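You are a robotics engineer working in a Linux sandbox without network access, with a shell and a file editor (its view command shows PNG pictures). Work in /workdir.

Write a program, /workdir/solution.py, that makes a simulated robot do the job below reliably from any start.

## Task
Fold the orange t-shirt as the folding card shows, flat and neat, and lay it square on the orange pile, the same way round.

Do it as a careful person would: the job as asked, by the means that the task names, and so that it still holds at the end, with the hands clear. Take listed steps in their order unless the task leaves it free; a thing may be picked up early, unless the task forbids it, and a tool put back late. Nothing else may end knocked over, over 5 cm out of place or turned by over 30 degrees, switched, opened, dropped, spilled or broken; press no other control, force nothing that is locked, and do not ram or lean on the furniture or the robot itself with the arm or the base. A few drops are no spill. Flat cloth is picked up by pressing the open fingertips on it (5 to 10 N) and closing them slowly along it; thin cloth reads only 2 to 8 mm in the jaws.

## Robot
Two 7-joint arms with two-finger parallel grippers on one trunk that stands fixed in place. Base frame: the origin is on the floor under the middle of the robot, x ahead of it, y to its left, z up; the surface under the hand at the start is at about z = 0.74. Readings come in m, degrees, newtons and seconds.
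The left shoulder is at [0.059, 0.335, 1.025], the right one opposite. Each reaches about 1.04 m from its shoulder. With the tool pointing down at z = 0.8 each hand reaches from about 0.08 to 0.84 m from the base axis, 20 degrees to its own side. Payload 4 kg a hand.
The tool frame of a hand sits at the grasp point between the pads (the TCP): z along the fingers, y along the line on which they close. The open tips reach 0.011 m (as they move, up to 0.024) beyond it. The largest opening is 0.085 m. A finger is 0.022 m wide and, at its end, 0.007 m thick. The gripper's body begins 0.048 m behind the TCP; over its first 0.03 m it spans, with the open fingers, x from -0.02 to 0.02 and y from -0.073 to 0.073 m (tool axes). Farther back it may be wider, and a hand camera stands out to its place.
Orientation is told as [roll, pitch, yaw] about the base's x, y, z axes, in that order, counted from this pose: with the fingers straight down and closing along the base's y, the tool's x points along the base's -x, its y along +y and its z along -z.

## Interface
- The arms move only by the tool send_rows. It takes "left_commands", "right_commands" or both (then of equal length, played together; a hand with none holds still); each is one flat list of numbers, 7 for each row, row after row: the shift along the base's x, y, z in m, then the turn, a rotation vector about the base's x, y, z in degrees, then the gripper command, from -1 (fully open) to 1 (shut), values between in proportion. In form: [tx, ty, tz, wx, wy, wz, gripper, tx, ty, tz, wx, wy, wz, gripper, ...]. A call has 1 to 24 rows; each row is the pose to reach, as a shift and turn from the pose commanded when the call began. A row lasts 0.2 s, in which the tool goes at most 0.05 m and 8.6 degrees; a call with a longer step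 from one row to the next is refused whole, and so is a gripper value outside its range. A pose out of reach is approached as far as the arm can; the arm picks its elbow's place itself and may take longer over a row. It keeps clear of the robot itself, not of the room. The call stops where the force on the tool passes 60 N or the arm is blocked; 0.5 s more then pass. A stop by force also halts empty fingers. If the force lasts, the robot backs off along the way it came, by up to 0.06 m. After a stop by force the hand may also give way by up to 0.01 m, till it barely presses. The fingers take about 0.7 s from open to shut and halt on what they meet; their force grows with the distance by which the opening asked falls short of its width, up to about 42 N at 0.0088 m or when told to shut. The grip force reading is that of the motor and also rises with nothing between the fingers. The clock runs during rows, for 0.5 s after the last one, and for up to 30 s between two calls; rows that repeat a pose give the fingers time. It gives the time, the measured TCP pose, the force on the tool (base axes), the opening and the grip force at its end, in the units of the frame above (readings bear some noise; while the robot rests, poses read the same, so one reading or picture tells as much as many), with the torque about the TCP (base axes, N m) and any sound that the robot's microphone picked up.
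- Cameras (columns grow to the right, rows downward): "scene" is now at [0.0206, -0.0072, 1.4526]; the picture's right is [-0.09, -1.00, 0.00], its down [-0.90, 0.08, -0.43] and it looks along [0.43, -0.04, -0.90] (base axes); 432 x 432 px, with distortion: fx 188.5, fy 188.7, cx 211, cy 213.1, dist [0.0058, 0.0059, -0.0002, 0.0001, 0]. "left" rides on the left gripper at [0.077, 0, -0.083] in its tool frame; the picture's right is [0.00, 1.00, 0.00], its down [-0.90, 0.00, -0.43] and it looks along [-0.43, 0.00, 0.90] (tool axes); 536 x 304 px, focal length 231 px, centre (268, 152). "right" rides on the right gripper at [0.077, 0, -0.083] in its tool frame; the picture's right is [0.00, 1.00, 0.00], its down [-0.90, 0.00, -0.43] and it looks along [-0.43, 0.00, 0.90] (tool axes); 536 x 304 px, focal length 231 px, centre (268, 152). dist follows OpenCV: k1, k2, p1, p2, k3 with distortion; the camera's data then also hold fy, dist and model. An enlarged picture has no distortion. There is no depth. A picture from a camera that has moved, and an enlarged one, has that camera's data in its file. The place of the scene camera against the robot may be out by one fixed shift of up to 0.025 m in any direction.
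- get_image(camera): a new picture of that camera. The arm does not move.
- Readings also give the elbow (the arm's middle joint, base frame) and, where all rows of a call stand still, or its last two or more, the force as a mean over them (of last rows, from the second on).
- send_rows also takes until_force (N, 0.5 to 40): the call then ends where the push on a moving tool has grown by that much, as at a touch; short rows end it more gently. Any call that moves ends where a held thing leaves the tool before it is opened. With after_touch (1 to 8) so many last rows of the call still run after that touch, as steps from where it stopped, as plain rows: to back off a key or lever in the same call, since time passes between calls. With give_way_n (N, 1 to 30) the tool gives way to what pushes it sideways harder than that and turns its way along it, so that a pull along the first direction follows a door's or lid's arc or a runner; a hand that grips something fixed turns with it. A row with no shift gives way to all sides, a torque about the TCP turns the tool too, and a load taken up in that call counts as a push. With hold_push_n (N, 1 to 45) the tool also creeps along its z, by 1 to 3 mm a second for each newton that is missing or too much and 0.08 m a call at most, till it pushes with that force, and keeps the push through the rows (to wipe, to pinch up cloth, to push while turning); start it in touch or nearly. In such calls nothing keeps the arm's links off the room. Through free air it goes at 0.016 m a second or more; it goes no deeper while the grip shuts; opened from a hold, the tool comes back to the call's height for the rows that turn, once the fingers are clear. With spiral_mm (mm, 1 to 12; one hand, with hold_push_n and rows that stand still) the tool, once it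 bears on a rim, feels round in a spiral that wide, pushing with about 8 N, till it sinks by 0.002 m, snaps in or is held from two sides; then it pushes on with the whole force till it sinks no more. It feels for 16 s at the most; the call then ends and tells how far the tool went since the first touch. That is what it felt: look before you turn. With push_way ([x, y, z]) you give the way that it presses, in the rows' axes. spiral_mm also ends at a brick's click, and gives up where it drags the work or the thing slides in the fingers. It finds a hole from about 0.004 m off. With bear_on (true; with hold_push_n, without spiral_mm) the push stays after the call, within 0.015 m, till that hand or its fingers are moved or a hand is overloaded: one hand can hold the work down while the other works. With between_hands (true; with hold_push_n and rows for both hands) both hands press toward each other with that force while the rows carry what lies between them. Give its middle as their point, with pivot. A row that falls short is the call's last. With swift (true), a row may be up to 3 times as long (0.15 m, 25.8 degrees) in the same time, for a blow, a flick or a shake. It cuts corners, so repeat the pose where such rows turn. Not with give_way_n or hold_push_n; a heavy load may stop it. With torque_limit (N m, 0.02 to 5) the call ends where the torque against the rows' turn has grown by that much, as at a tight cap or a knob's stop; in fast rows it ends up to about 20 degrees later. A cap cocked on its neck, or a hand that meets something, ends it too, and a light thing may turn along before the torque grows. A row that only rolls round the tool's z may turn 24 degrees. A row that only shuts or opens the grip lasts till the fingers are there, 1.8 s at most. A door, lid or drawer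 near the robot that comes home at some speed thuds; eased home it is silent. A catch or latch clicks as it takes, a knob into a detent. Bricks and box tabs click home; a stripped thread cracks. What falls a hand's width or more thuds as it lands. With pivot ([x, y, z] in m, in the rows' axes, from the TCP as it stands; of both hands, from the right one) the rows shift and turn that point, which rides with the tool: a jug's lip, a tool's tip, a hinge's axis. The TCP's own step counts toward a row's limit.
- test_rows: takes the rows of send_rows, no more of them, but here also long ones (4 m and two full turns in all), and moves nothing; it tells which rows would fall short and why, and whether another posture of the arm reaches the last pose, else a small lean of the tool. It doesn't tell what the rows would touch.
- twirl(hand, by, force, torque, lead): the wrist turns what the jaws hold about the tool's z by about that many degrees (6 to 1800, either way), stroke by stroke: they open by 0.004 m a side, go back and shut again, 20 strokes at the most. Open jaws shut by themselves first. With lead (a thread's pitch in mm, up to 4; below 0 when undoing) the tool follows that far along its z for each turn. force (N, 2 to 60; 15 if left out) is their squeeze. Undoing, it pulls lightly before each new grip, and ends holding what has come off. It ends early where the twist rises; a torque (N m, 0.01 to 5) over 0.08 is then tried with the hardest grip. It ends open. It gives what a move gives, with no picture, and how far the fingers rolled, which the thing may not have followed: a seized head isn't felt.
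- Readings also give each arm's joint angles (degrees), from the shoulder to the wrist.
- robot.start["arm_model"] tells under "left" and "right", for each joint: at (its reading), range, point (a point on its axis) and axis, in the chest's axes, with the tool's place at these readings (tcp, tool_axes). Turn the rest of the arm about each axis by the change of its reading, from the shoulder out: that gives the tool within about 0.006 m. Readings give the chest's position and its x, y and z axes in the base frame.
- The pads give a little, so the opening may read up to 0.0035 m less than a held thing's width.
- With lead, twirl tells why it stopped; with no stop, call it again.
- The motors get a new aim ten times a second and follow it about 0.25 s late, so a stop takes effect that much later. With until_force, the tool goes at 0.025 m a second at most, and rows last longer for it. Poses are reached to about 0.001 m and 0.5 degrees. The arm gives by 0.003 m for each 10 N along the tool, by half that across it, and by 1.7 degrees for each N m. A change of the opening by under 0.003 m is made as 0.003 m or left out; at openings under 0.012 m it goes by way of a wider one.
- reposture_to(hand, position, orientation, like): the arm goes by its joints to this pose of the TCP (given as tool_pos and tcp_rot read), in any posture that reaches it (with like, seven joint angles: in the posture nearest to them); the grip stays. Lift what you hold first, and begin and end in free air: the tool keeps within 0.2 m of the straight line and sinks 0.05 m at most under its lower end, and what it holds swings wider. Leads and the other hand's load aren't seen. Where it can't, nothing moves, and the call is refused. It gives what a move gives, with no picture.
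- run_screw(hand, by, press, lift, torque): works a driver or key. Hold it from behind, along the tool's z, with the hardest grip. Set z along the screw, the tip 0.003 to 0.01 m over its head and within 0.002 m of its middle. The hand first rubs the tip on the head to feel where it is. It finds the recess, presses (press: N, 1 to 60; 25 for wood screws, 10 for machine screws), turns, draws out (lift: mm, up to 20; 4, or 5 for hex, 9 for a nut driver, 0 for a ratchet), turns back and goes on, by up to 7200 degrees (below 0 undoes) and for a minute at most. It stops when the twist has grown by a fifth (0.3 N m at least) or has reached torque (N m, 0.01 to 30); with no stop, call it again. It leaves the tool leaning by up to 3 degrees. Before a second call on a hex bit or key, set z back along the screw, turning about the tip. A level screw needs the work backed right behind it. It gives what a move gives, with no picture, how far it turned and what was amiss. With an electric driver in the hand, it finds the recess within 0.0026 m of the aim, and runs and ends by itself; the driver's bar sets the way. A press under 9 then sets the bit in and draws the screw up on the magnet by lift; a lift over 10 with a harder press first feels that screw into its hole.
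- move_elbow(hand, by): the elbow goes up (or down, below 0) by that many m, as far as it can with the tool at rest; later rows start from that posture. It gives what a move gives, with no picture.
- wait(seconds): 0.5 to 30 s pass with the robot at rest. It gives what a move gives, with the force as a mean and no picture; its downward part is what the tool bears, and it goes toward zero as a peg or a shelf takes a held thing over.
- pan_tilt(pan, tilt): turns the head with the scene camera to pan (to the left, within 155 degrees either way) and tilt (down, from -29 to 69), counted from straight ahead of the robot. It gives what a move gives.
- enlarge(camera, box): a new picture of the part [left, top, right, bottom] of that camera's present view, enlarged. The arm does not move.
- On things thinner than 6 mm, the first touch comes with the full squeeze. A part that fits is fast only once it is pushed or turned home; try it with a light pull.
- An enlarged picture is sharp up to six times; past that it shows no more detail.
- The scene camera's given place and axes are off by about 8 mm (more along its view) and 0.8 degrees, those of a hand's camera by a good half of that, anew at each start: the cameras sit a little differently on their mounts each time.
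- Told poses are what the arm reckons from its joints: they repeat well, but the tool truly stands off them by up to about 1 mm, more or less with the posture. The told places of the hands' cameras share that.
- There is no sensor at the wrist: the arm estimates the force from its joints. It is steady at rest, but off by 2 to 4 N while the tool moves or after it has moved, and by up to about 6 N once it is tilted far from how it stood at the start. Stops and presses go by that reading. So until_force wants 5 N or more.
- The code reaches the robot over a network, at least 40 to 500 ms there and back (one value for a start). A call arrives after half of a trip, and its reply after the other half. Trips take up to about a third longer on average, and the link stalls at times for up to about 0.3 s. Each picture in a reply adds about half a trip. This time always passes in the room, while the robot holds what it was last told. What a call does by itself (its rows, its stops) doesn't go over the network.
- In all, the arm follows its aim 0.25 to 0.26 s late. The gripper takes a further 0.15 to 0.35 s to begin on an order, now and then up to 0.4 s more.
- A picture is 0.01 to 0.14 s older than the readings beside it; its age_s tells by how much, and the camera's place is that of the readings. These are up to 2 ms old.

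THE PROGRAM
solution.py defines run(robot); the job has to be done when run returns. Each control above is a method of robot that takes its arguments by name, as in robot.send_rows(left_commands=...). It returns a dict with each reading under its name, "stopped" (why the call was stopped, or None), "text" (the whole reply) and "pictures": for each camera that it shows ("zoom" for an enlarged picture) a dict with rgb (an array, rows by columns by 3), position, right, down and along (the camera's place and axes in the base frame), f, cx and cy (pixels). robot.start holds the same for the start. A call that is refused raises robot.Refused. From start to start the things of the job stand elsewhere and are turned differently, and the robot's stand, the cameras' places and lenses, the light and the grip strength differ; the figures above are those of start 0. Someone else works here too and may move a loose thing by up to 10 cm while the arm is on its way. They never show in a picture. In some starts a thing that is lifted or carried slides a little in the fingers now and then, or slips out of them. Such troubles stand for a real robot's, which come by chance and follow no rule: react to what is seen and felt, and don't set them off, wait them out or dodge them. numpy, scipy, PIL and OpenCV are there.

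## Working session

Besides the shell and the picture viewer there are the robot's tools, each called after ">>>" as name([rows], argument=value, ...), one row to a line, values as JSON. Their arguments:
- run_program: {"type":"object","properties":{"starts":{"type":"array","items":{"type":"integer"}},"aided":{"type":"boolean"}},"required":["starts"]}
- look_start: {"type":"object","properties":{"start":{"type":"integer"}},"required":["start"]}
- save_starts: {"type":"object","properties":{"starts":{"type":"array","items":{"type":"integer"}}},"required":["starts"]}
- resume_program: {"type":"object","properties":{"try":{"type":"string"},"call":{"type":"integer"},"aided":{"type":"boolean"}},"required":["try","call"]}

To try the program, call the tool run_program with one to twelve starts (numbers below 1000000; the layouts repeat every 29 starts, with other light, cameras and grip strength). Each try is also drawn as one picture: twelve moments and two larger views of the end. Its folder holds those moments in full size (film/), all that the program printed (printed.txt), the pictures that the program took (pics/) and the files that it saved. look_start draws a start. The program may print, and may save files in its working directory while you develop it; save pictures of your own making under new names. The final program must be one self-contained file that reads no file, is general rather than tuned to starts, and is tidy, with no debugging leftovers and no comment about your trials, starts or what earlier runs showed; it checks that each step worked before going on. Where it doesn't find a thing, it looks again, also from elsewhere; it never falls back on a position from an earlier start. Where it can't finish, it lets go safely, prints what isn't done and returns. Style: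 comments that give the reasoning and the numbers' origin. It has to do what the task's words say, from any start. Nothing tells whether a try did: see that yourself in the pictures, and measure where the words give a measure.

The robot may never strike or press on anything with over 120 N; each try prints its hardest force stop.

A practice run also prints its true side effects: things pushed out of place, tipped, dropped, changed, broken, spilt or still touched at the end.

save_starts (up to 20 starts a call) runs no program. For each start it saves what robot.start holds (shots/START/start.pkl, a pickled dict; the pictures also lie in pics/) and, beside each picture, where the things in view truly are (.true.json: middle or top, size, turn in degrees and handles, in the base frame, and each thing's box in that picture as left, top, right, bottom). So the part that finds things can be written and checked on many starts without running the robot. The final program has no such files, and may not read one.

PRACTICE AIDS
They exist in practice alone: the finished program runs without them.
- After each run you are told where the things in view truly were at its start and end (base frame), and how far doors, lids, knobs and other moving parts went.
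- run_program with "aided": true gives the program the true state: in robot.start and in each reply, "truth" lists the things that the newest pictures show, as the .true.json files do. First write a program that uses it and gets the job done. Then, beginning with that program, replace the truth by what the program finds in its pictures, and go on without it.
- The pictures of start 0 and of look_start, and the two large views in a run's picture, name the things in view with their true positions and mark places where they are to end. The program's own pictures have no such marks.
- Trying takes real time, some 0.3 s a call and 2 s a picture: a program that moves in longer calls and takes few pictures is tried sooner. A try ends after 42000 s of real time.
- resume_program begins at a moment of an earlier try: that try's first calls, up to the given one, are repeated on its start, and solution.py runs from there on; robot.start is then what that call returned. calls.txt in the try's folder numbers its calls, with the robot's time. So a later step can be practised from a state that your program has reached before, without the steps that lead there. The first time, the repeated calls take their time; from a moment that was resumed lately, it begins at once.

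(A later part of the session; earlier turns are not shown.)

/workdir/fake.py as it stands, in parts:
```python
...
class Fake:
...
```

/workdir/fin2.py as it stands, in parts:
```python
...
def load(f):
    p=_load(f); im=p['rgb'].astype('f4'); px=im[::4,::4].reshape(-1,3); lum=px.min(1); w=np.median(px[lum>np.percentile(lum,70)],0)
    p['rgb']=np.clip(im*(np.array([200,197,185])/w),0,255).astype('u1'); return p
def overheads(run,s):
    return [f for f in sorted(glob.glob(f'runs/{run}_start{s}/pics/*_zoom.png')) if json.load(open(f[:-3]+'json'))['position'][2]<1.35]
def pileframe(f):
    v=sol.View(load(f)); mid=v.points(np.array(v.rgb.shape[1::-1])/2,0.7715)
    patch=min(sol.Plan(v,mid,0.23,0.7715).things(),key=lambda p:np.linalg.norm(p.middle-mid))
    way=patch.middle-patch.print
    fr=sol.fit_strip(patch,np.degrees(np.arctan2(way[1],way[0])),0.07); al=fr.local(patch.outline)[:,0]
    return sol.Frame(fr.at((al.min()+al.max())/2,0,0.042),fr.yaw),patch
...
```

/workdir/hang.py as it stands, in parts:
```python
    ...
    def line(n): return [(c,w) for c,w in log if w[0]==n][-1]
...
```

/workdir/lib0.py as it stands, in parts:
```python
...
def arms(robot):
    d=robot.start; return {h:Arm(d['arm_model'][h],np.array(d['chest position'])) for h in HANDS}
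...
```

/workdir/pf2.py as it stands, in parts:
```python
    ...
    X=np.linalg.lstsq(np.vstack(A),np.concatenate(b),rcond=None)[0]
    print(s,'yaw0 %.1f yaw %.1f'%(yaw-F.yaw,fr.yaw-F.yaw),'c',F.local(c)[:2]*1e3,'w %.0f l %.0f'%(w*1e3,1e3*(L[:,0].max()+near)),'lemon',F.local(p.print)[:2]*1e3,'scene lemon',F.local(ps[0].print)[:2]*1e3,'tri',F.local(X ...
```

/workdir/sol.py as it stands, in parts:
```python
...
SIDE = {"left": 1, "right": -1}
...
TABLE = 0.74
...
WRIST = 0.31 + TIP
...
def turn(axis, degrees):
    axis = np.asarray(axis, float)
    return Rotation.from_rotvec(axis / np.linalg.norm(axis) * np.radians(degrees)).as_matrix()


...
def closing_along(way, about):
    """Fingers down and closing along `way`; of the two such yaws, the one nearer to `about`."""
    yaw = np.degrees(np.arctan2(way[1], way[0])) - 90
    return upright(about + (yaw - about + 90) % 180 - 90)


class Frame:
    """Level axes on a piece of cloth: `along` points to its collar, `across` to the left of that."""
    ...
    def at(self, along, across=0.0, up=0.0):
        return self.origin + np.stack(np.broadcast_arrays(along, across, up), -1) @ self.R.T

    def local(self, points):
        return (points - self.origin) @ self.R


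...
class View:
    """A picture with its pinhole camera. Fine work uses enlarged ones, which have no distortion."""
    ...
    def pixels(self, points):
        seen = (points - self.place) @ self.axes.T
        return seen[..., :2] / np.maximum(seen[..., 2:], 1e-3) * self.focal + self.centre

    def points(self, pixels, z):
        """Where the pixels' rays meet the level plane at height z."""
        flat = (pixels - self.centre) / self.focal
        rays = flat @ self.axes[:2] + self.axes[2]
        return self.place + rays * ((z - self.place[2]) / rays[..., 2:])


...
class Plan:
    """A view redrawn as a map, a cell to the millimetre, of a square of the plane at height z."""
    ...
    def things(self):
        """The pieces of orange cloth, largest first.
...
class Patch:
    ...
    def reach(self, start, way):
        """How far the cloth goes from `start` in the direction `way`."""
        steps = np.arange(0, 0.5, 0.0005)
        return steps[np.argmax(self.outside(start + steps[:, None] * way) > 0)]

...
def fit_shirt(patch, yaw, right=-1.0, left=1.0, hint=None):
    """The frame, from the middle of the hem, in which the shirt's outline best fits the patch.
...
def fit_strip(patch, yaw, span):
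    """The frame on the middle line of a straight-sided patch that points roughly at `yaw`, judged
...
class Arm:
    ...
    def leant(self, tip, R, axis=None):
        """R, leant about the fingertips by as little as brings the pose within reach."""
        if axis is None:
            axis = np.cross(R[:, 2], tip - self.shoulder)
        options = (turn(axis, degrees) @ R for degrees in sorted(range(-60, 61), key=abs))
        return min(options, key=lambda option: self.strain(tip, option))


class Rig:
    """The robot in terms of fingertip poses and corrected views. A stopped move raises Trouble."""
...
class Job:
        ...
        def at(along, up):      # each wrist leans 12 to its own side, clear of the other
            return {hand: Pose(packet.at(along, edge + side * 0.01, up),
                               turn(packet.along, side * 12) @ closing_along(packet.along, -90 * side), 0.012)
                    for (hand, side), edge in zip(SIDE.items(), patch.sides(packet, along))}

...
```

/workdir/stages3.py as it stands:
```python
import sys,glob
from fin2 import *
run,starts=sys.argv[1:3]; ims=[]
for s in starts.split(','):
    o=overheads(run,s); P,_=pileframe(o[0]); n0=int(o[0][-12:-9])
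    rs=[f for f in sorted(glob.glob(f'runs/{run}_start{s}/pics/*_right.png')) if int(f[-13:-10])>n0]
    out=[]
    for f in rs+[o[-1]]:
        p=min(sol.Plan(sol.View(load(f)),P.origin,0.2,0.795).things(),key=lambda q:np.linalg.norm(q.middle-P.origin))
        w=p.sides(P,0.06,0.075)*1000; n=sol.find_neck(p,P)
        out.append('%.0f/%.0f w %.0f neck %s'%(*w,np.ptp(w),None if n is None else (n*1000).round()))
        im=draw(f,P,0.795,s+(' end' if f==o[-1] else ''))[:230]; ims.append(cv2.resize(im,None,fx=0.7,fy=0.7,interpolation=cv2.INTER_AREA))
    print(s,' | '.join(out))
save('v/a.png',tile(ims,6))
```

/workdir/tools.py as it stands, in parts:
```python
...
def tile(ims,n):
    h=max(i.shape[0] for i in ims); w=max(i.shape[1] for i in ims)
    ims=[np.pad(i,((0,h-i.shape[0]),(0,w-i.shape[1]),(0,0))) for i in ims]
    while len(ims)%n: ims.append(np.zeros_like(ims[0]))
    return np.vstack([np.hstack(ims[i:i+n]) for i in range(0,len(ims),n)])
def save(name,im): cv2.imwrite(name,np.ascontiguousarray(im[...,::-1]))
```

```bash
cd /workdir && grep "^3 " /tmp/bash_jobs.1000/f1faee4adbc4/stdout; cat > t3.py <<'E'
import numpy as np,pickle,sol,fake
from sol import *
f=fake.Fake(3,sol); rig=Rig(f)
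for x in (0.17,0.2,0.25,0.3):
  for y in (-0.1,-0.05,0,0.03):
    P=Frame([x,y,TABLE],180); W=[];out=[]
    for (hand,side),edge in zip(SIDE.items(),(-0.088,0.088)):
        tip=P.at(0,edge+side*0.01,0.012); R0=turn(P.along,side*12)@closing_along(P.along,-90*side); R=rig.arms[hand].leant(tip,R0)
        W.append(tip-WRIST*R[:,2]); out.append(R[:,2].round(2))
    print(x,y,*out,np.linalg.norm(W[0]-W[1]).round(3))
E
python3 t3.py
```

```text
3 miny -0.399 gap 0.106 j7 172 t 187 pinches 5 cam 0.143 (5, 3) (4, False, (1, 1), [[0.16, 0.13, 1.38], [0.17, -0.0, 1.1], [0.17, -0.0, 0.88]], [[0.13
0.17 -0.1 [-0.   -0.21 -0.98] [-0.28 -0.03 -0.96] 0.235
0.17 -0.05 [-0.01 -0.19 -0.98] [-0.16  0.   -0.99] 0.227
0.17 0 [-0.07 -0.09 -0.99] [-0.07  0.09 -0.99] 0.215
0.17 0.03 [-0.13 -0.02 -0.99] [-0.03  0.15 -0.99] 0.215
0.2 -0.1 [-0.   -0.21 -0.98] [-0.25  0.04 -0.97] 0.254
0.2 -0.05 [-0.   -0.21 -0.98] [-0.14  0.07 -0.99] 0.254
0.2 0 [-0.05 -0.14 -0.99] [-0.05  0.14 -0.99] 0.249
0.2 0.03 [-0.1  -0.09 -0.99] [-0.01  0.19 -0.98] 0.253
0.25 -0.1 [-0.   -0.21 -0.98] [-0.14  0.14 -0.98] 0.276
0.25 -0.05 [-0.   -0.21 -0.98] [-0.07  0.16 -0.99] 0.279
0.25 0 [-0.   -0.21 -0.98] [ 0.    0.21 -0.98] 0.295
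0.25 0.03 [-0.04 -0.17 -0.98] [ 0.    0.21 -0.98] 0.284
0.3 -0.1 [-0.   -0.21 -0.98] [-0.02  0.2  -0.98] 0.293
0.3 -0.05 [-0.   -0.21 -0.98] [ 0.    0.21 -0.98] 0.295
0.3 0 [-0.   -0.21 -0.98] [ 0.    0.21 -0.98] 0.295
0.3 0.03 [-0.   -0.21 -0.98] [ 0.    0.21 -0.98] 0.295
```

>>> run_program(starts=[193,194,195,196,197,198,199,200,201,202,203,204])

```text
start 193: the program ran to its end; ended at 261 s after 134 calls; force stops 0; side effects: none; picture: runs/036_start193/film.png
truly, at the start (base frame, m): orange t-shirt middle [0.511, 0.037, 0.742], its own corners (two of the hem, then the upper outer ends) [[0.276, 0.198, 0.742], [0.283, -0.134, 0.742], [0.632, -0.212, 0.743], [0.62, 0.292, 0.743]], the middle of its top edge [0.714, 0.042, 0.742], 100% lying open; folded orange t-shirt middle [0.499, 0.422, 0.771], turned -116.0 degrees; folded orange t-shirt middle [0.508, 0.426, 0.75], turned -119.0 degrees; folding card middle [0.844, 0.219, 0.873], turned -93.0 degrees
truly, at the end (base frame, m): orange t-shirt middle [0.493, 0.421, 0.793], its own corners (two of the hem, then the upper outer ends) [[0.589, 0.397, 0.791], [0.554, 0.354, 0.788], [0.534, 0.433, 0.792], [0.505, 0.381, 0.794]], the middle of its top edge [0.604, 0.373, 0.78], 28% lying open; folded orange t-shirt middle [0.499, 0.422, 0.771], turned -116.0 degrees; folded orange t-shirt middle [0.508, 0.426, 0.75], turned -119.0 degrees; folding card middle [0.844, 0.219, 0.873], turned -93.0 degrees
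The shirt is folded and lies square on its pile.

start 194: the program ran to its end; ended at 258 s after 129 calls; force stops 0; side effects: none; picture: runs/036_start194/film.png
truly, at the start (base frame, m): orange t-shirt middle [0.451, 0.002, 0.742], its own corners (two of the hem, then the upper outer ends) [[0.208, 0.15, 0.742], [0.233, -0.182, 0.742], [0.585, -0.241, 0.743], [0.547, 0.262, 0.743]], the middle of its top edge [0.653, 0.017, 0.742], 100% lying open; folded orange t-shirt middle [0.354, 0.429, 0.771], turned -99.0 degrees; folding card middle [0.796, 0.186, 0.873], turned -91.0 degrees; folded orange t-shirt middle [0.364, 0.426, 0.75], turned -102.0 degrees
truly, at the end (base frame, m): orange t-shirt middle [0.346, 0.435, 0.793], its own corners (two of the hem, then the upper outer ends) [[0.443, 0.437, 0.79], [0.432, 0.399, 0.788], [0.382, 0.461, 0.79], [0.376, 0.419, 0.794]], the middle of its top edge [0.464, 0.426, 0.783], 27% lying open; folded orange t-shirt middle [0.354, 0.429, 0.771], turned -99.0 degrees; folded orange t-shirt middle [0.364, 0.426, 0.75], turned -102.0 degrees; folding card middle [0.796, 0.186, 0.873], turned -91.0 degrees
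The shirt is folded and lies square on its pile.

start 195: the program ran to its end; ended at 274 s after 138 calls; force stops 0; side effects: none; picture: runs/036_start195/film.png
truly, at the start (base frame, m): orange t-shirt middle [0.513, 0.041, 0.742], its own corners (two of the hem, then the upper outer ends) [[0.275, 0.198, 0.742], [0.289, -0.135, 0.742], [0.639, -0.206, 0.743], [0.615, 0.298, 0.742]], the middle of its top edge [0.716, 0.05, 0.742], 100% lying open; folded orange t-shirt middle [0.494, 0.409, 0.771], turned -97.0 degrees; folded orange t-shirt middle [0.504, 0.406, 0.75], turned -99.0 degrees; folding card middle [0.852, 0.254, 0.873], turned -89.0 degrees
truly, at the end (base frame, m): orange t-shirt middle [0.48, 0.413, 0.794], its own corners (two of the hem, then the upper outer ends) [[0.571, 0.423, 0.786], [0.566, 0.372, 0.788], [0.507, 0.443, 0.792], [0.505, 0.364, 0.799]], the middle of its top edge [0.598, 0.398, 0.783], 26% lying open; folded orange t-shirt middle [0.494, 0.409, 0.771], turned -97.0 degrees; folded orange t-shirt middle [0.504, 0.406, 0.75], turned -99.0 degrees; folding card middle [0.852, 0.254, 0.873], turned -89.0 degrees
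The shirt is folded and lies square on its pile.

start 196: the program ran to its end; ended at 285 s after 144 calls; force stops 0; side effects: none; picture: runs/036_start196/film.png
truly, at the start (base frame, m): orange t-shirt middle [0.544, -0.092, 0.742], its own corners (two of the hem, then the upper outer ends) [[0.304, 0.062, 0.742], [0.322, -0.271, 0.742], [0.672, -0.337, 0.742], [0.645, 0.167, 0.743]], the middle of its top edge [0.747, -0.08, 0.742], 100% lying open; folded orange t-shirt middle [0.451, 0.25, 0.771], turned -88.0 degrees; folded orange t-shirt middle [0.461, 0.255, 0.75], turned -90.0 degrees
truly, at the end (base frame, m): orange t-shirt middle [0.446, 0.249, 0.792], its own corners (two of the hem, then the upper outer ends) [[0.545, 0.277, 0.787], [0.538, 0.204, 0.787], [0.477, 0.305, 0.79], [0.469, 0.214, 0.794]], the middle of its top edge [0.563, 0.241, 0.783], 27% lying open; folded orange t-shirt middle [0.451, 0.25, 0.771], turned -88.0 degrees; folded orange t-shirt middle [0.461, 0.255, 0.75], turned -90.0 degrees
The shirt is folded and lies square on its pile.

start 197: the program ran to its end; ended at 276 s after 134 calls; force stops 0; side effects: none; picture: runs/036_start197/film.png
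truly, at the start (base frame, m): orange t-shirt middle [0.465, -0.031, 0.742], its own corners (two of the hem, then the upper outer ends) [[0.228, 0.128, 0.742], [0.239, -0.204, 0.742], [0.588, -0.279, 0.743], [0.572, 0.225, 0.743]], the middle of its top edge [0.668, -0.024, 0.742], 100% lying open; folding card middle [0.796, 0.1, 0.873], turned -94.0 degrees; folded orange t-shirt middle [0.35, 0.382, 0.771], turned -94.0 degrees; folded orange t-shirt middle [0.36, 0.381, 0.75], turned -97.0 degrees
truly, at the end (base frame, m): orange t-shirt middle [0.33, 0.389, 0.793], its own corners (two of the hem, then the upper outer ends) [[0.421, 0.392, 0.789], [0.398, 0.333, 0.788], [0.365, 0.438, 0.79], [0.352, 0.355, 0.795]], the middle of its top edge [0.457, 0.378, 0.783], 28% lying open; folded orange t-shirt middle [0.35, 0.382, 0.771], turned -94.0 degrees; folded orange t-shirt middle [0.36, 0.381, 0.75], turned -97.0 degrees; folding card middle [0.796, 0.1, 0.873], turned -94.0 degrees
Not done: have it lie square on the pile (the shirt lies 22 mm off the pile's edges).

start 198: the program ran to its end; ended at 278 s after 128 calls; force stops 0; side effects: none; picture: runs/036_start198/film.png
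truly, at the start (base frame, m): orange t-shirt middle [0.531, -0.051, 0.742], its own corners (two of the hem, then the upper outer ends) [[0.289, 0.099, 0.742], [0.311, -0.233, 0.742], [0.662, -0.295, 0.743], [0.629, 0.208, 0.743]], the middle of its top edge [0.734, -0.038, 0.742], 100% lying open; folded orange t-shirt middle [0.48, 0.423, 0.771], turned -103.0 degrees; folded orange t-shirt middle [0.49, 0.422, 0.75], turned -106.0 degrees; folding card middle [0.848, 0.2, 0.873], turned -88.0 degrees
truly, at the end (base frame, m): orange t-shirt middle [0.467, 0.428, 0.793], its own corners (two of the hem, then the upper outer ends) [[0.569, 0.44, 0.787], [0.541, 0.38, 0.789], [0.5, 0.47, 0.79], [0.49, 0.397, 0.794]], the middle of its top edge [0.585, 0.395, 0.783], 27% lying open; folded orange t-shirt middle [0.48, 0.423, 0.771], turned -103.0 degrees; folded orange t-shirt middle [0.49, 0.422, 0.75], turned -106.0 degrees; folding card middle [0.848, 0.2, 0.873], turned -88.0 degrees
The shirt is folded and lies square on its pile.

start 199: the program ran to its end; ended at 257 s after 129 calls; force stops 0; side effects: none; picture: runs/036_start199/film.png
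truly, at the start (base frame, m): orange t-shirt middle [0.511, 0.02, 0.742], its own corners (two of the hem, then the upper outer ends) [[0.274, 0.178, 0.742], [0.285, -0.155, 0.742], [0.633, -0.228, 0.743], [0.617, 0.275, 0.743]], the middle of its top edge [0.714, 0.026, 0.742], 100% lying open; folded orange t-shirt middle [0.403, 0.428, 0.771], turned -88.0 degrees; folded orange t-shirt middle [0.413, 0.432, 0.75], turned -91.0 degrees; folding card middle [0.827, 0.306, 0.873], turned -90.0 degrees
truly, at the end (base frame, m): orange t-shirt middle [0.402, 0.427, 0.793], its own corners (two of the hem, then the upper outer ends) [[0.485, 0.447, 0.789], [0.487, 0.397, 0.786], [0.426, 0.459, 0.791], [0.453, 0.422, 0.793]], the middle of its top edge [0.522, 0.419, 0.778], 28% lying open; folded orange t-shirt middle [0.403, 0.428, 0.771], turned -88.0 degrees; folded orange t-shirt middle [0.413, 0.432, 0.75], turned -91.0 degrees; folding card middle [0.827, 0.306, 0.873], turned -90.0 degrees
The shirt is folded and lies square on its pile.

start 200: the program ran to its end; ended at 246 s after 129 calls; force stops 0; side effects: none; picture: runs/036_start200/film.png
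truly, at the start (base frame, m): orange t-shirt middle [0.472, -0.085, 0.742], its own corners (two of the hem, then the upper outer ends) [[0.229, 0.064, 0.742], [0.253, -0.268, 0.742], [0.604, -0.329, 0.743], [0.568, 0.175, 0.742]], the middle of its top edge [0.674, -0.071, 0.742], 100% lying open; folding card middle [0.791, 0.133, 0.873], turned -92.0 degrees; folded orange t-shirt middle [0.508, 0.43, 0.771], turned -75.0 degrees; folded orange t-shirt middle [0.518, 0.442, 0.75], turned -77.0 degrees
truly, at the end (base frame, m): orange t-shirt middle [0.509, 0.431, 0.793], its own corners (two of the hem, then the upper outer ends) [[0.601, 0.48, 0.787], [0.604, 0.441, 0.789], [0.527, 0.465, 0.794], [0.537, 0.415, 0.794]], the middle of its top edge [0.618, 0.464, 0.78], 27% lying open; folded orange t-shirt middle [0.508, 0.43, 0.771], turned -75.0 degrees; folded orange t-shirt middle [0.518, 0.442, 0.75], turned -77.0 degrees; folding card middle [0.791, 0.133, 0.873], turned -92.0 degrees
The shirt is folded and lies square on its pile.

start 201: the program ran to its end; ended at 259 s after 128 calls; force stops 0; side effects: none; picture: runs/036_start201/film.png
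truly, at the start (base frame, m): orange t-shirt middle [0.514, -0.027, 0.742], its own corners (two of the hem, then the upper outer ends) [[0.278, 0.134, 0.742], [0.287, -0.199, 0.742], [0.636, -0.276, 0.743], [0.622, 0.229, 0.743]], the middle of its top edge [0.717, -0.021, 0.742], 100% lying open; folding card middle [0.84, 0.212, 0.873], turned -91.0 degrees; folded orange t-shirt middle [0.52, 0.449, 0.771], turned -89.0 degrees; folded orange t-shirt middle [0.53, 0.453, 0.75], turned -91.0 degrees
truly, at the end (base frame, m): orange t-shirt middle [0.52, 0.446, 0.793], its own corners (two of the hem, then the upper outer ends) [[0.603, 0.474, 0.787], [0.603, 0.422, 0.788], [0.547, 0.486, 0.79], [0.555, 0.407, 0.794]], the middle of its top edge [0.639, 0.434, 0.774], 26% lying open; folded orange t-shirt middle [0.52, 0.449, 0.771], turned -89.0 degrees; folded orange t-shirt middle [0.53, 0.453, 0.75], turned -91.0 degrees; folding card middle [0.84, 0.212, 0.873], turned -91.0 degrees
The shirt is folded and lies square on its pile.

start 202: the program ran to its end; ended at 327 s after 131 calls; force stops 0; side effects: none; picture: runs/036_start202/film.png
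truly, at the start (base frame, m): orange t-shirt middle [0.503, 0.036, 0.742], its own corners (two of the hem, then the upper outer ends) [[0.27, 0.201, 0.742], [0.273, -0.132, 0.742], [0.619, -0.215, 0.743], [0.614, 0.289, 0.743]], the middle of its top edge [0.706, 0.038, 0.742], 100% lying open; folded orange t-shirt middle [0.446, 0.49, 0.771], turned -112.0 degrees; folded orange t-shirt middle [0.455, 0.495, 0.75], turned -115.0 degrees
truly, at the end (base frame, m): orange t-shirt middle [0.435, 0.495, 0.793], its own corners (two of the hem, then the upper outer ends) [[0.526, 0.488, 0.787], [0.502, 0.438, 0.791], [0.47, 0.494, 0.789], [0.465, 0.461, 0.795]], the middle of its top edge [0.544, 0.444, 0.783], 28% lying open; folded orange t-shirt middle [0.446, 0.49, 0.771], turned -112.0 degrees; folded orange t-shirt middle [0.455, 0.495, 0.75], turned -115.0 degrees; folding card middle [0.833, 0.234, 0.873], turned -90.0 degrees
The shirt is folded and lies square on its pile.

start 203: the program ran to its end; ended at 250 s after 128 calls; force stops 0; side effects: none; picture: runs/036_start203/film.png
truly, at the start (base frame, m): orange t-shirt middle [0.521, 0.037, 0.742], its own corners (two of the hem, then the upper outer ends) [[0.282, 0.193, 0.742], [0.298, -0.14, 0.742], [0.648, -0.209, 0.743], [0.622, 0.295, 0.742]], the middle of its top edge [0.724, 0.047, 0.742], 100% lying open; folded orange t-shirt middle [0.462, 0.46, 0.771], turned -121.0 degrees; folded orange t-shirt middle [0.471, 0.463, 0.75], turned -123.0 degrees; folding card middle [0.845, 0.199, 0.873], turned -87.0 degrees
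truly, at the end (base frame, m): orange t-shirt middle [0.456, 0.462, 0.793], its own corners (two of the hem, then the upper outer ends) [[0.547, 0.434, 0.788], [0.51, 0.399, 0.789], [0.494, 0.447, 0.787], [0.461, 0.433, 0.795]], the middle of its top edge [0.559, 0.399, 0.782], 28% lying open; folded orange t-shirt middle [0.462, 0.46, 0.771], turned -121.0 degrees; folded orange t-shirt middle [0.471, 0.463, 0.75], turned -123.0 degrees; folding card middle [0.845, 0.199, 0.873], turned -87.0 degrees
The shirt is folded and lies square on its pile.

start 204: the program ran to its end; ended at 273 s after 138 calls; force stops 0; side effects: none; picture: runs/036_start204/film.png
truly, at the start (base frame, m): orange t-shirt middle [0.46, -0.145, 0.742], its own corners (two of the hem, then the upper outer ends) [[0.211, -0.007, 0.742], [0.25, -0.338, 0.742], [0.604, -0.382, 0.743], [0.545, 0.119, 0.743]], the middle of its top edge [0.662, -0.121, 0.742], 100% lying open; folding card middle [0.793, 0.041, 0.873], turned -90.0 degrees; folded orange t-shirt middle [0.509, 0.36, 0.771], turned -90.0 degrees; folded orange t-shirt middle [0.519, 0.363, 0.75], turned -92.0 degrees
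truly, at the end (base frame, m): orange t-shirt middle [0.504, 0.363, 0.794], its own corners (two of the hem, then the upper outer ends) [[0.6, 0.389, 0.786], [0.585, 0.325, 0.792], [0.525, 0.388, 0.79], [0.531, 0.306, 0.798]], the middle of its top edge [0.623, 0.359, 0.782], 27% lying open; folded orange t-shirt middle [0.509, 0.36, 0.771], turned -90.0 degrees; folded orange t-shirt middle [0.519, 0.363, 0.75], turned -92.0 degrees; folding card middle [0.793, 0.041, 0.873], turned -90.0 degrees
The shirt is folded and lies square on its pile.
```

```bash
cd /workdir && cp sol.py sol_036.py && cp final.py final_036.py && S=$(seq -s, 193 204) && sed -i 's/fs\[i-4\]/fs[i-5]/' stages2.py && python3 stages2.py 036 $S && cp v/a.png v/b.png && python3 stages3.py 036 $S && cp v/a.png v/c.png && python3 fin2.py 036 $S 4
```

```text
193 L 456 collar -8 strip -81/82 -82/82 -82/83 -82/84 -84/84 -85/84 | packet w 166 171 171 | final -84/81 -92/85 -97/85 -94/86 w 179 neck [112.   3.]
194 L 445 collar -4 strip -78/75 -80/80 -81/82 -81/84 -84/82 -82/78 | packet w 164 166 162 | final -84/86 -88/90 -88/92 -86/92 w 178 neck None
195 L 438 collar -3 strip -77/70 -80/79 -82/84 -82/84 -86/83 -86/80 | packet w 168 168 166 | final -84/84 -87/87 -86/87 -86/87 w 172 neck [102.   1.]
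196 L 443 collar -1 strip -79/76 -83/82 -84/84 -84/84 -84/86 -84/84 | packet w 174 175 175 | final -84/92 -96/87 -100/86 -99/87 w 186 neck [110. -13.]
197 L 430 collar -1 strip -80/80 -86/84 -86/85 -84/85 -84/84 -83/82 | packet w 176 172 170 | final -84/94 -93/90 -86/88 -86/90 w 175 neck [107.   3.]
198 L 445 collar -2 strip -82/82 -84/84 -86/85 -84/86 -84/85 -86/84 | packet w 172 172 170 | final -86/88 -90/88 -90/90 -89/88 w 177 neck [106.  -4.]
199 L 442 collar -1 strip -79/80 -84/83 -86/85 -84/85 -85/86 -82/83 | packet w 170 172 168 | final -88/88 -94/87 -96/87 -96/88 w 184 neck [116. -11.]
200 L 439 collar -7 strip -78/79 -80/80 -82/82 -82/84 -84/83 -83/81 | packet w 168 168 164 | final -86/89 -92/89 -94/90 -94/90 w 183 neck [115.   6.]
201 L 442 collar -2 strip -80/78 -81/80 -82/82 -80/82 -82/80 -80/80 | packet w 167 166 163 | final -83/86 -92/87 -94/87 -94/87 w 182 neck [116. -18.]
202 L 450 collar -4 strip -81/80 -82/82 -83/84 -82/82 -84/82 -84/82 | packet w 168 168 166 | final -83/83 -92/87 -95/88 -94/88 w 182 neck [105.  -3.]
203 L 439 collar -5 strip -76/73 -82/79 -84/86 -84/87 -88/87 -88/86 | packet w 172 174 172 | final -84/86 -90/84 -94/84 -88/84 w 172 neck None
204 L 455 collar -2 strip -86/81 -87/88 -88/90 -86/87 -86/85 -84/82 | packet w 175 172 172 | final -87/91 -87/90 -87/90 -88/88 w 176 neck [112.   1.]
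193 -76/90 w 166 neck [89. 15.] | -87/84 w 171 neck [88.  6.] | -95/86 w 180 neck [112.   3.]
194 -85/87 w 172 neck [101.  12.] | -88/92 w 180 neck None
195 -90/79 w 169 neck [88. -9.] | -86/87 w 172 neck [102.   1.]
196 -103/82 w 186 neck [ 93. -16.] | -100/87 w 186 neck [110. -13.]
197 -76/93 w 168 neck [104.  29.] | -75/87 w 162 neck [104.  20.] | -75/80 w 155 neck [104.  11.] | -86/89 w 175 neck [107.   3.]
198 -92/87 w 180 neck [92. -7.] | -90/89 w 179 neck [106.  -4.]
199 -84/95 w 180 neck [94. -5.] | -96/87 w 184 neck [116. -11.]
200 -92/86 w 178 neck [97.  5.] | -94/89 w 183 neck [115.   6.]
201 -99/79 w 178 neck [ 98. -21.] | -95/87 w 182 neck [116. -18.]
202 -89/90 w 179 neck [97. -5.] | -90/93 w 183 neck [94.  1.] | -94/89 w 183 neck [105.  -3.]
203 -96/87 w 183 neck [100.  -5.] | -89/84 w 173 neck None
204 -86/91 w 176 neck [100.   2.] | -88/88 w 176 neck [112.   1.]
193 2 pile [-111.  -91.] [111.  91.] end [-114.  -98.] [123.  87.] print [-29.   5.]
194 2 pile [-111.  -91.] [111.  91.] end [-114.  -90.] [116.  93.] print [-35.   8.]
195 2 pile [-111.  -91.] [111.  91.] end [-117.  -87.] [115.  88.] print [-38.  -0.]
196 2 pile [-112.  -92.] [112.  92.] end [-115. -102.] [119.  93.] print [-33.   3.]
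197 2 pile [-112.  -92.] [112.  92.] end [-133.  -95.] [121. 101.] print [-36.   7.]
198 2 pile [-111.  -91.] [111.  91.] end [-120.  -95.] [115.  92.] print [-31.  -2.]
199 2 pile [-111.  -92.] [111.  92.] end [-108.  -97.] [123.  89.] print [-21.  -5.]
200 2 pile [-113.  -93.] [113.  93.] end [-108.  -95.] [125.  92.] print [-28.   6.]
201 2 pile [-112.  -91.] [112.  92.] end [-110.  -97.] [125.  88.] print [-17.  -3.]
202 2 pile [-110.  -90.] [110.  90.] end [-120.  -96.] [114.  90.] print [-34.  -2.]
203 2 pile [-109.  -90.] [109.  90.] end [-112.  -95.] [114.  87.] print [-26.  -0.]
204 2 pile [-111.  -91.] [111.  92.] end [-109.  -89.] [121.  93.] print [-27.   5.]
```

View /workdir/v/a.png

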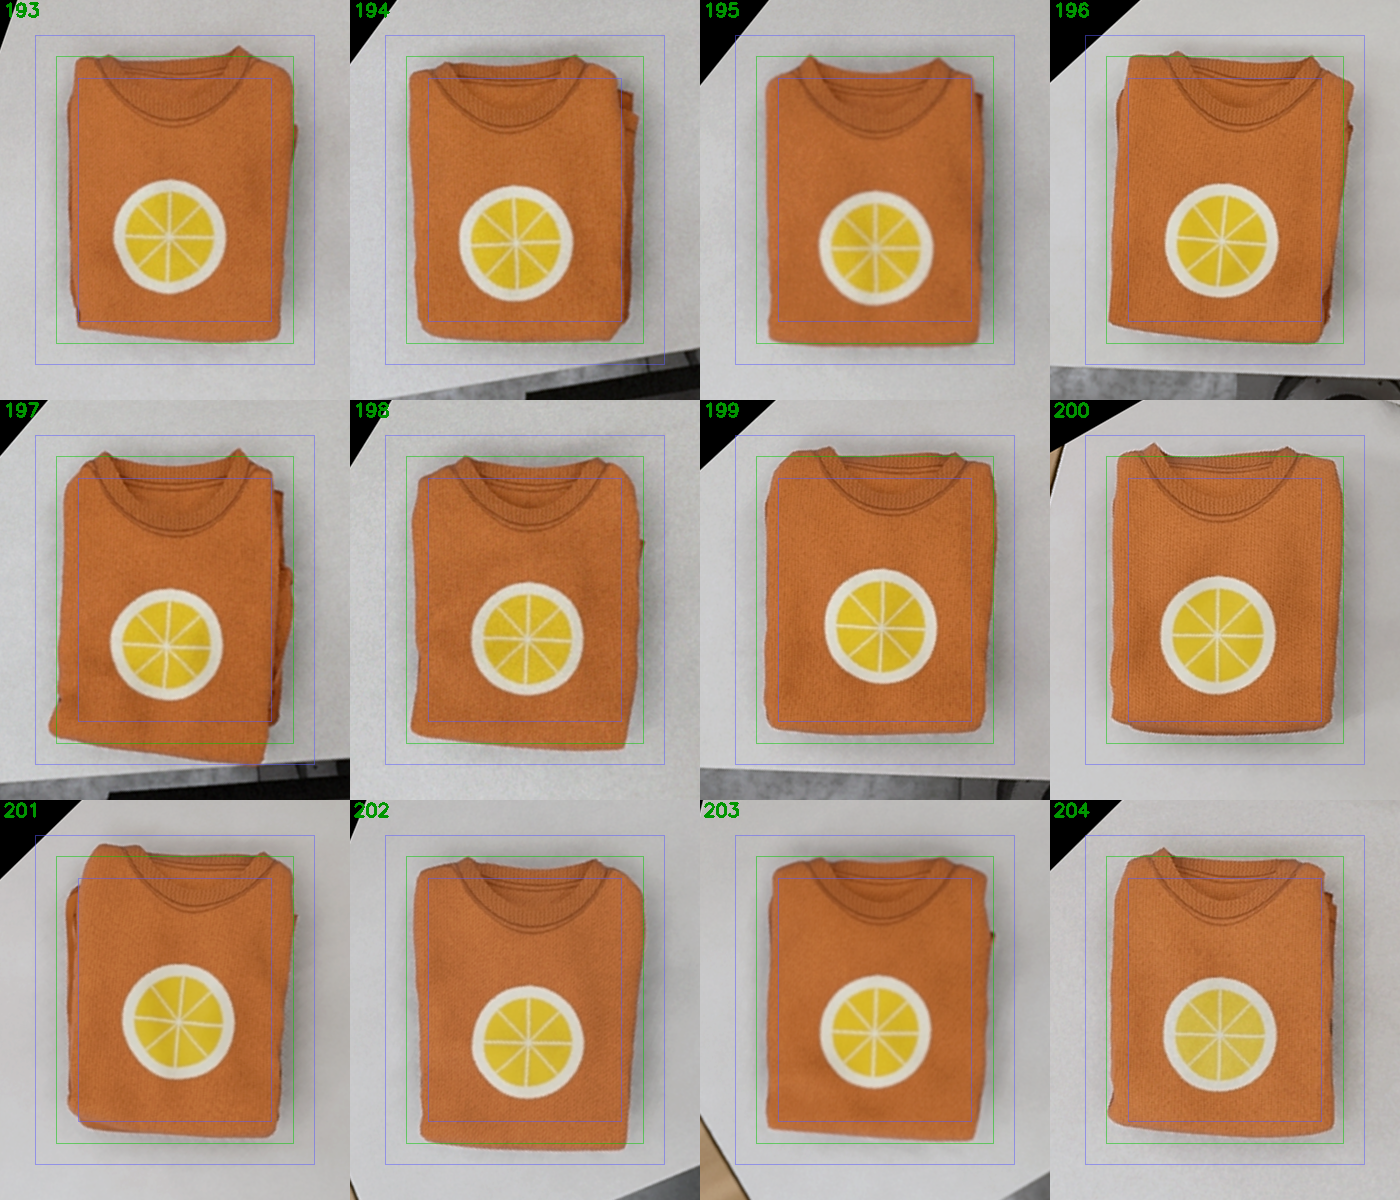

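View /workdir/v/b.png

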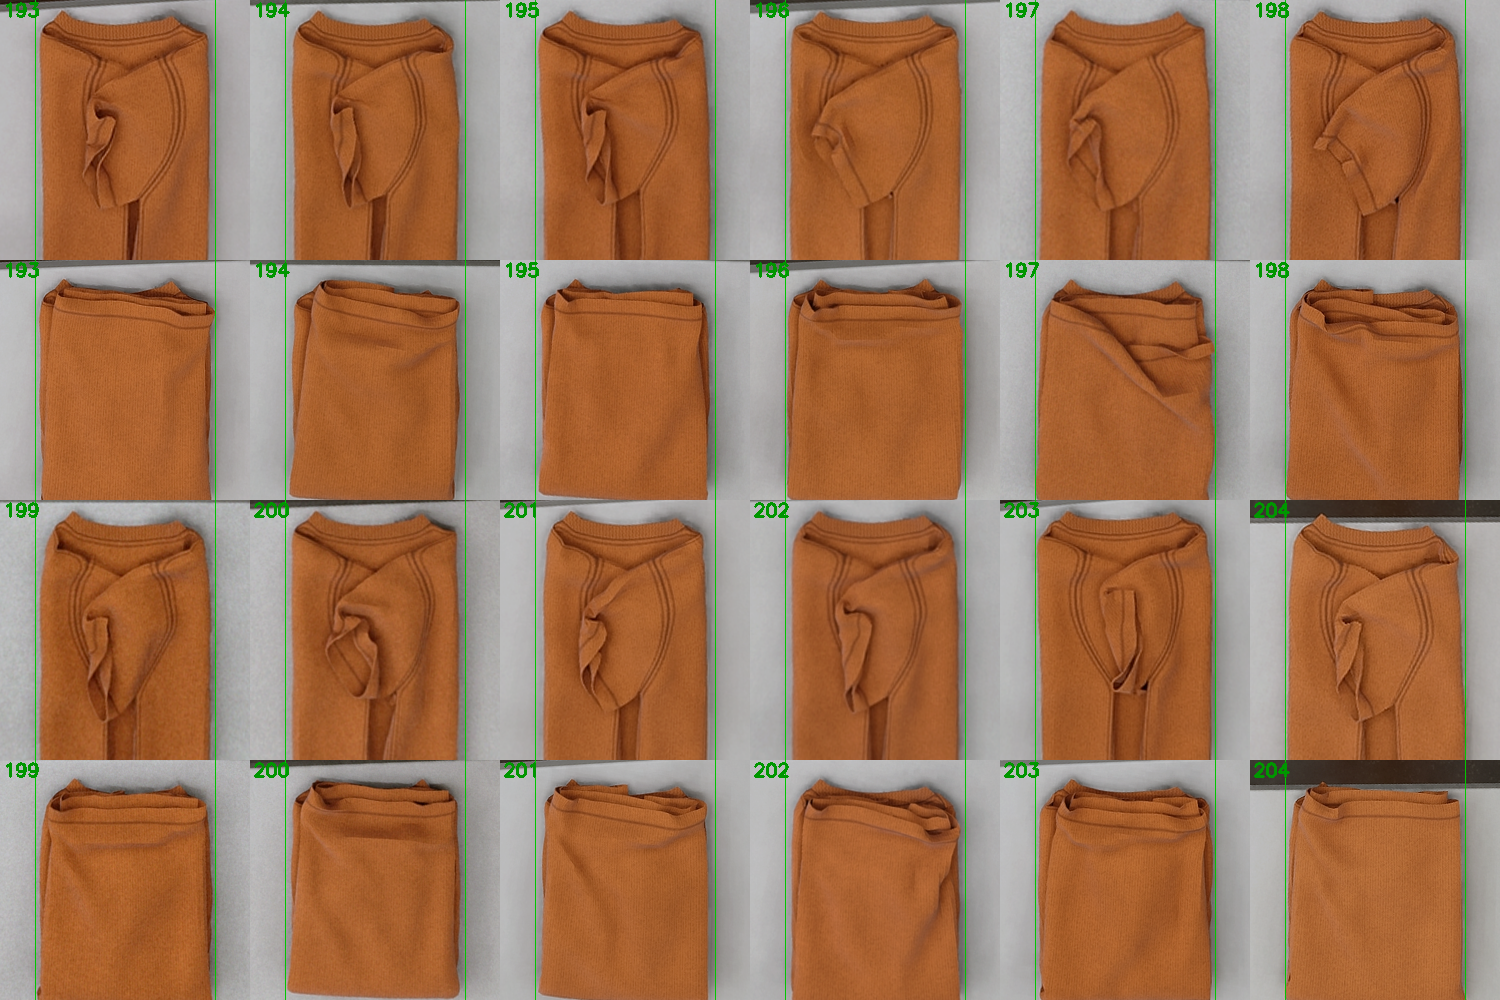

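```bash
cd /workdir && cat > t4.py <<'E'
import sys,glob
from fin2 import *
run=sys.argv[1]
for s in sys.argv[2].split(','):
    fs=sorted(glob.glob(f'runs/{run}_start{s}/pics/*_zoom.png')); o=overheads(run,s); i=fs.index(o[0]); out=[]
    for f in (fs[i-2],fs[i+2]):
        v=sol.View(load(f)); mid=v.points(np.array(v.rgb.shape[1::-1])/2,0.751); p=min(sol.Plan(v,mid,0.25,0.751).things(),key=lambda p:np.linalg.norm(p.middle-mid))
        F=sol.fit_strip(p,180,0.07); t=F.local(p.outline)[:,0].max(); out+=['len',[round((t+p.reach(F.at(0,a),-F.along))*1000) for a in (-0.055,0.055)],'yaw %.1f'%F.yaw]
    P,_=pileframe(o[0]); p=min(sol.Plan(sol.View(load(o[-1])),P.origin,0.23,0.795).things(),key=lambda q:np.linalg.norm(q.middle-P.origin))
    t=P.local(p.outline)[:,0].max(); print(s,*out,'| final',[round((t+p.reach(P.at(0,a),-P.along))*1000) for a in (0.055,-0.055)],'top %.0f'%(t*1000),'pile',P.origin[:2].round(2),round(P.yaw))
E
python3 t4.py 036 $(seq -s, 193 204); python3 - <<'E'
from fin2 import *
ims=[]
for s in (197,201):
    fs=sorted(glob.glob(f'runs/036_start{s}/pics/*.png')); o=overheads('036',s)
    for f in [f for f in fs if f>o[0]][2:-2]:
        im=load(f)['rgb']; k=min(370/im.shape[1],230/im.shape[0]); im=cv2.resize(im,None,fx=k,fy=k,interpolation=cv2.INTER_AREA); cv2.putText(im,str(s)+' '+f.split('/')[-1],(3,16),0,0.5,(0,150,0),2); ims.append(im)
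save('v/a.png',tile(ims,4))
E
```

```text
193 len [230, 230] yaw 182.8 len [231, 232] yaw 183.4 | final [226, 234] top 122 pile [0.5  0.42] -26
194 len [218, 222] yaw 179.8 len [216, 220] yaw 181.5 | final [225, 226] top 115 pile [0.35 0.43] -9
195 len [215, 220] yaw 179.4 len [212, 220] yaw 179.2 | final [229, 230] top 114 pile [0.49 0.41] -6
196 len [222, 221] yaw 182.5 len [222, 220] yaw 183.9 | final [223, 232] top 118 pile [0.46 0.26] 2
197 len [226, 234] yaw 179.1 len [226, 233] yaw 180.1 | final [236, 250] top 119 pile [0.34 0.38] -4
198 len [222, 229] yaw 180.3 len [223, 229] yaw 181.5 | final [225, 233] top 114 pile [0.48 0.43] -13
199 len [226, 228] yaw 180.0 len [223, 226] yaw 181.0 | final [226, 227] top 121 pile [0.41 0.42] 2
200 len [214, 218] yaw 182.7 len [214, 217] yaw 183.3 | final [229, 228] top 123 pile [0.51 0.43] 15
201 len [217, 222] yaw 183.6 len [217, 221] yaw 184.6 | final [227, 232] top 123 pile [0.52 0.46] 1
202 len [229, 229] yaw 181.1 len [228, 228] yaw 180.9 | final [228, 231] top 113 pile [0.44 0.49] -23
203 len [222, 221] yaw 182.8 len [221, 222] yaw 183.0 | final [217, 225] top 113 pile [0.46 0.46] -31
204 len [224, 231] yaw 180.5 len [222, 226] yaw 182.3 | final [222, 227] top 119 pile [0.51 0.36] 0
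```

View /workdir/v/a.png

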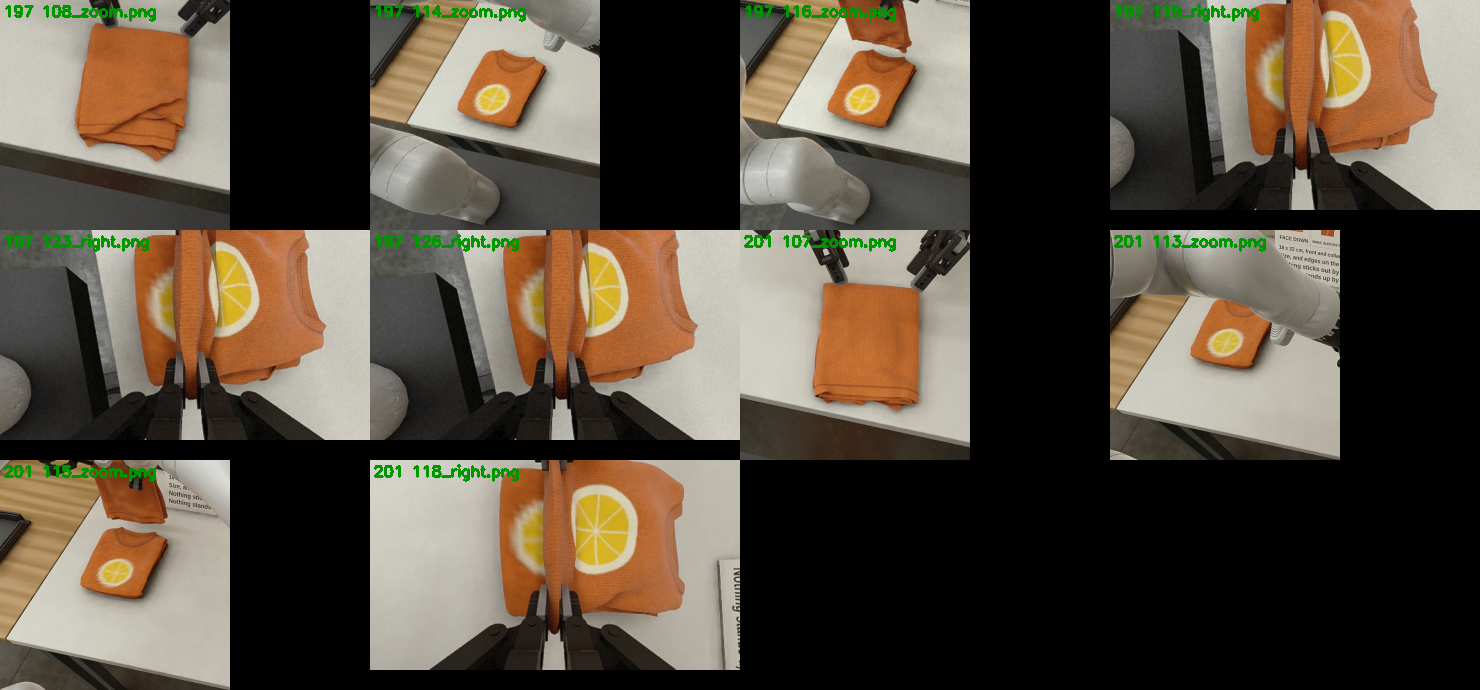

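```bash
cd /workdir && cat > t5.py <<'E'
import sys,glob
from fin2 import *
run=sys.argv[1]; ims=[]
for s in sys.argv[2].split(','):
    fs=sorted(glob.glob(f'runs/{run}_start{s}/pics/*_zoom.png')); o=overheads(run,s); i=fs.index(o[0]); col=[]
    fl=[f for f in fs if int(f[-12:-9])>25][0]
    for f,w in ((fl,0.19),(fs[i-int(sys.argv[3])],0.19)):
        v=sol.View(load(f)); mid=v.points(np.array(v.rgb.shape[1::-1])/2,0.745); p=min(sol.Plan(v,mid,0.33,0.745).things(),key=lambda p:np.linalg.norm(p.middle-mid))
        F=sol.fit_shirt(p,180) if f==fl else sol.fit_strip(p,180,0.17)
        if f!=fl: F=sol.Frame(F.at(F.local(p.outline)[:,0].max()-0.448),F.yaw)
        a,c=np.meshgrid(np.arange(-0.015,0.095,0.001),np.arange(-w,w,0.001),indexing='ij')
        im=cv2.remap(v.rgb,v.pixels(F.at(a,c,0.005)).astype('f4'),None,cv2.INTER_CUBIC); cv2.line(im,(0,15),(999,15),(0,200,0),1); cv2.putText(im,s,(3,40),0,0.6,(0,150,0),2); col.append(im)
    ims.append(np.vstack(col))
save('v/a.png',tile(ims,4))
E
python3 t5.py 036 $(seq -s, 193 204) 5
```

```text
(no output)
```

View /workdir/v/a.png

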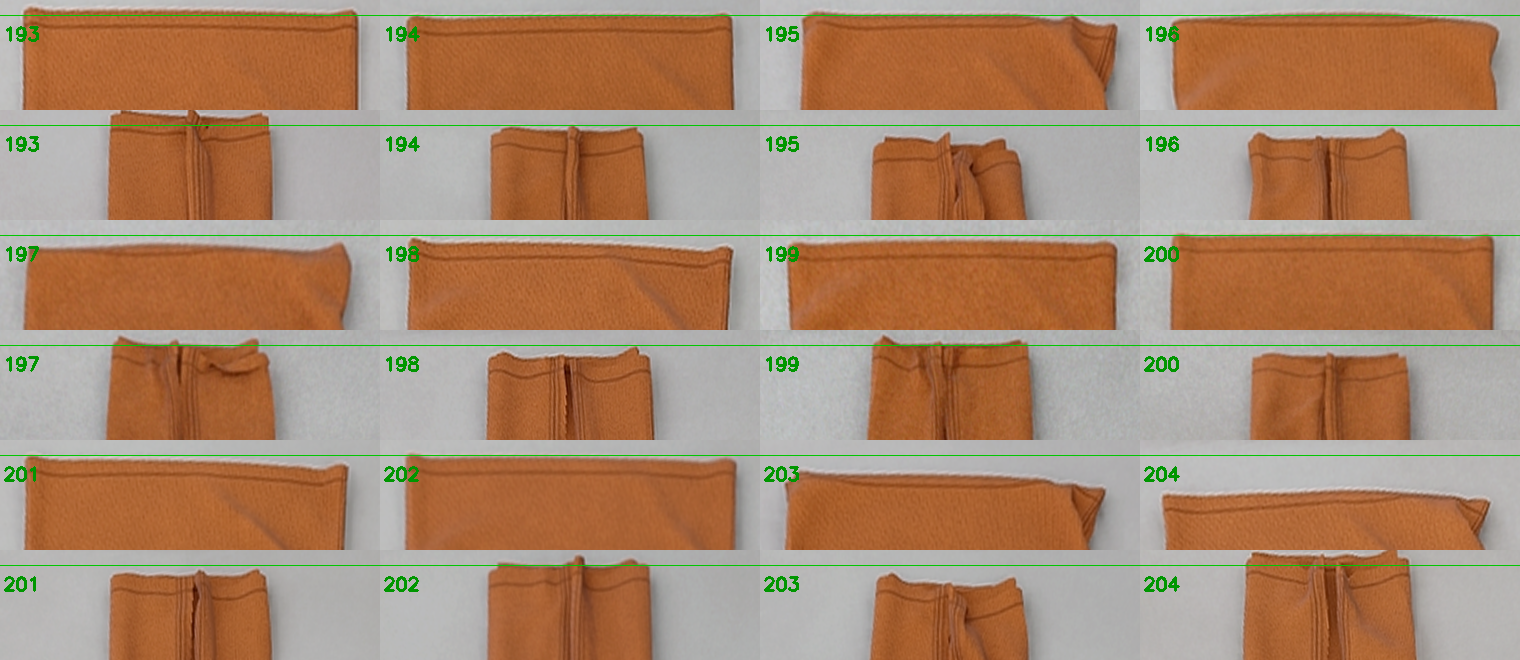

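```bash
cd /workdir && python3 t5.py 030 $(seq -s, 181 192) 4; python3 - <<'E'
import json,numpy as np
for s in list(range(181,205)):
    T=json.load(open(f'shots/{s%29}/pics/000_scene.true.json'))['things']; t=[t for t in T if t['name']=='orange t-shirt'][0]; p=max([t for t in T if t['name'].startswith('folded')],key=lambda t:t['centre'][2])
    c=np.array(t['own_corners']); h=c[:2].mean(0); n=np.array(t['neck']); yaw=np.degrees(np.arctan2(*(n-h)[1::-1]))
    a=np.radians(p['yaw']+90); ymin=p['centre'][1]-0.0945*abs(np.cos(a))-0.1145*abs(np.sin(a))
    print(s,'x0 %.3f yaw %.1f y0 %.3f y1 %.3f dy %.3f'%(h[0],yaw,n[1],min(0,ymin-0.295),min(0,ymin-0.295)-n[1]))
E
```

```text
181 x0 0.284 yaw 6.5 y0 -0.004 y1 0.000 dy 0.004
182 x0 0.292 yaw 3.4 y0 -0.072 y1 -0.066 dy 0.006
183 x0 0.288 yaw 5.3 y0 -0.002 y1 -0.040 dy -0.038
184 x0 0.246 yaw 5.2 y0 -0.095 y1 0.000 dy 0.095
185 x0 0.235 yaw -1.6 y0 -0.035 y1 -0.035 dy -0.000
186 x0 0.241 yaw 5.0 y0 0.038 y1 0.000 dy -0.038
187 x0 0.317 yaw 3.8 y0 0.091 y1 0.000 dy -0.091
188 x0 0.278 yaw -0.3 y0 -0.083 y1 -0.038 dy 0.045
189 x0 0.293 yaw 1.0 y0 -0.026 y1 0.000 dy 0.026
190 x0 0.276 yaw 1.8 y0 0.059 y1 0.000 dy -0.059
191 x0 0.266 yaw 2.8 y0 -0.029 y1 -0.009 dy 0.020
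192 x0 0.247 yaw 2.6 y0 -0.005 y1 0.000 dy 0.005
193 x0 0.279 yaw 1.3 y0 0.042 y1 -0.008 dy -0.050
194 x0 0.221 yaw 4.4 y0 0.017 y1 0.000 dy -0.017
195 x0 0.282 yaw 2.4 y0 0.050 y1 0.000 dy -0.050
196 x0 0.313 yaw 3.2 y0 -0.080 y1 -0.143 dy -0.063
197 x0 0.233 yaw 1.8 y0 -0.024 y1 -0.015 dy 0.009
198 x0 0.300 yaw 3.8 y0 -0.038 y1 0.000 dy 0.038
199 x0 0.279 yaw 1.9 y0 0.026 y1 0.000 dy -0.026
200 x0 0.241 yaw 4.1 y0 -0.071 y1 0.000 dy 0.071
201 x0 0.282 yaw 1.4 y0 -0.022 y1 0.000 dy 0.022
202 x0 0.272 yaw 0.5 y0 0.038 y1 0.000 dy -0.038
203 x0 0.290 yaw 2.7 y0 0.047 y1 0.000 dy -0.047
204 x0 0.230 yaw 6.8 y0 -0.121 y1 -0.030 dy 0.091
```

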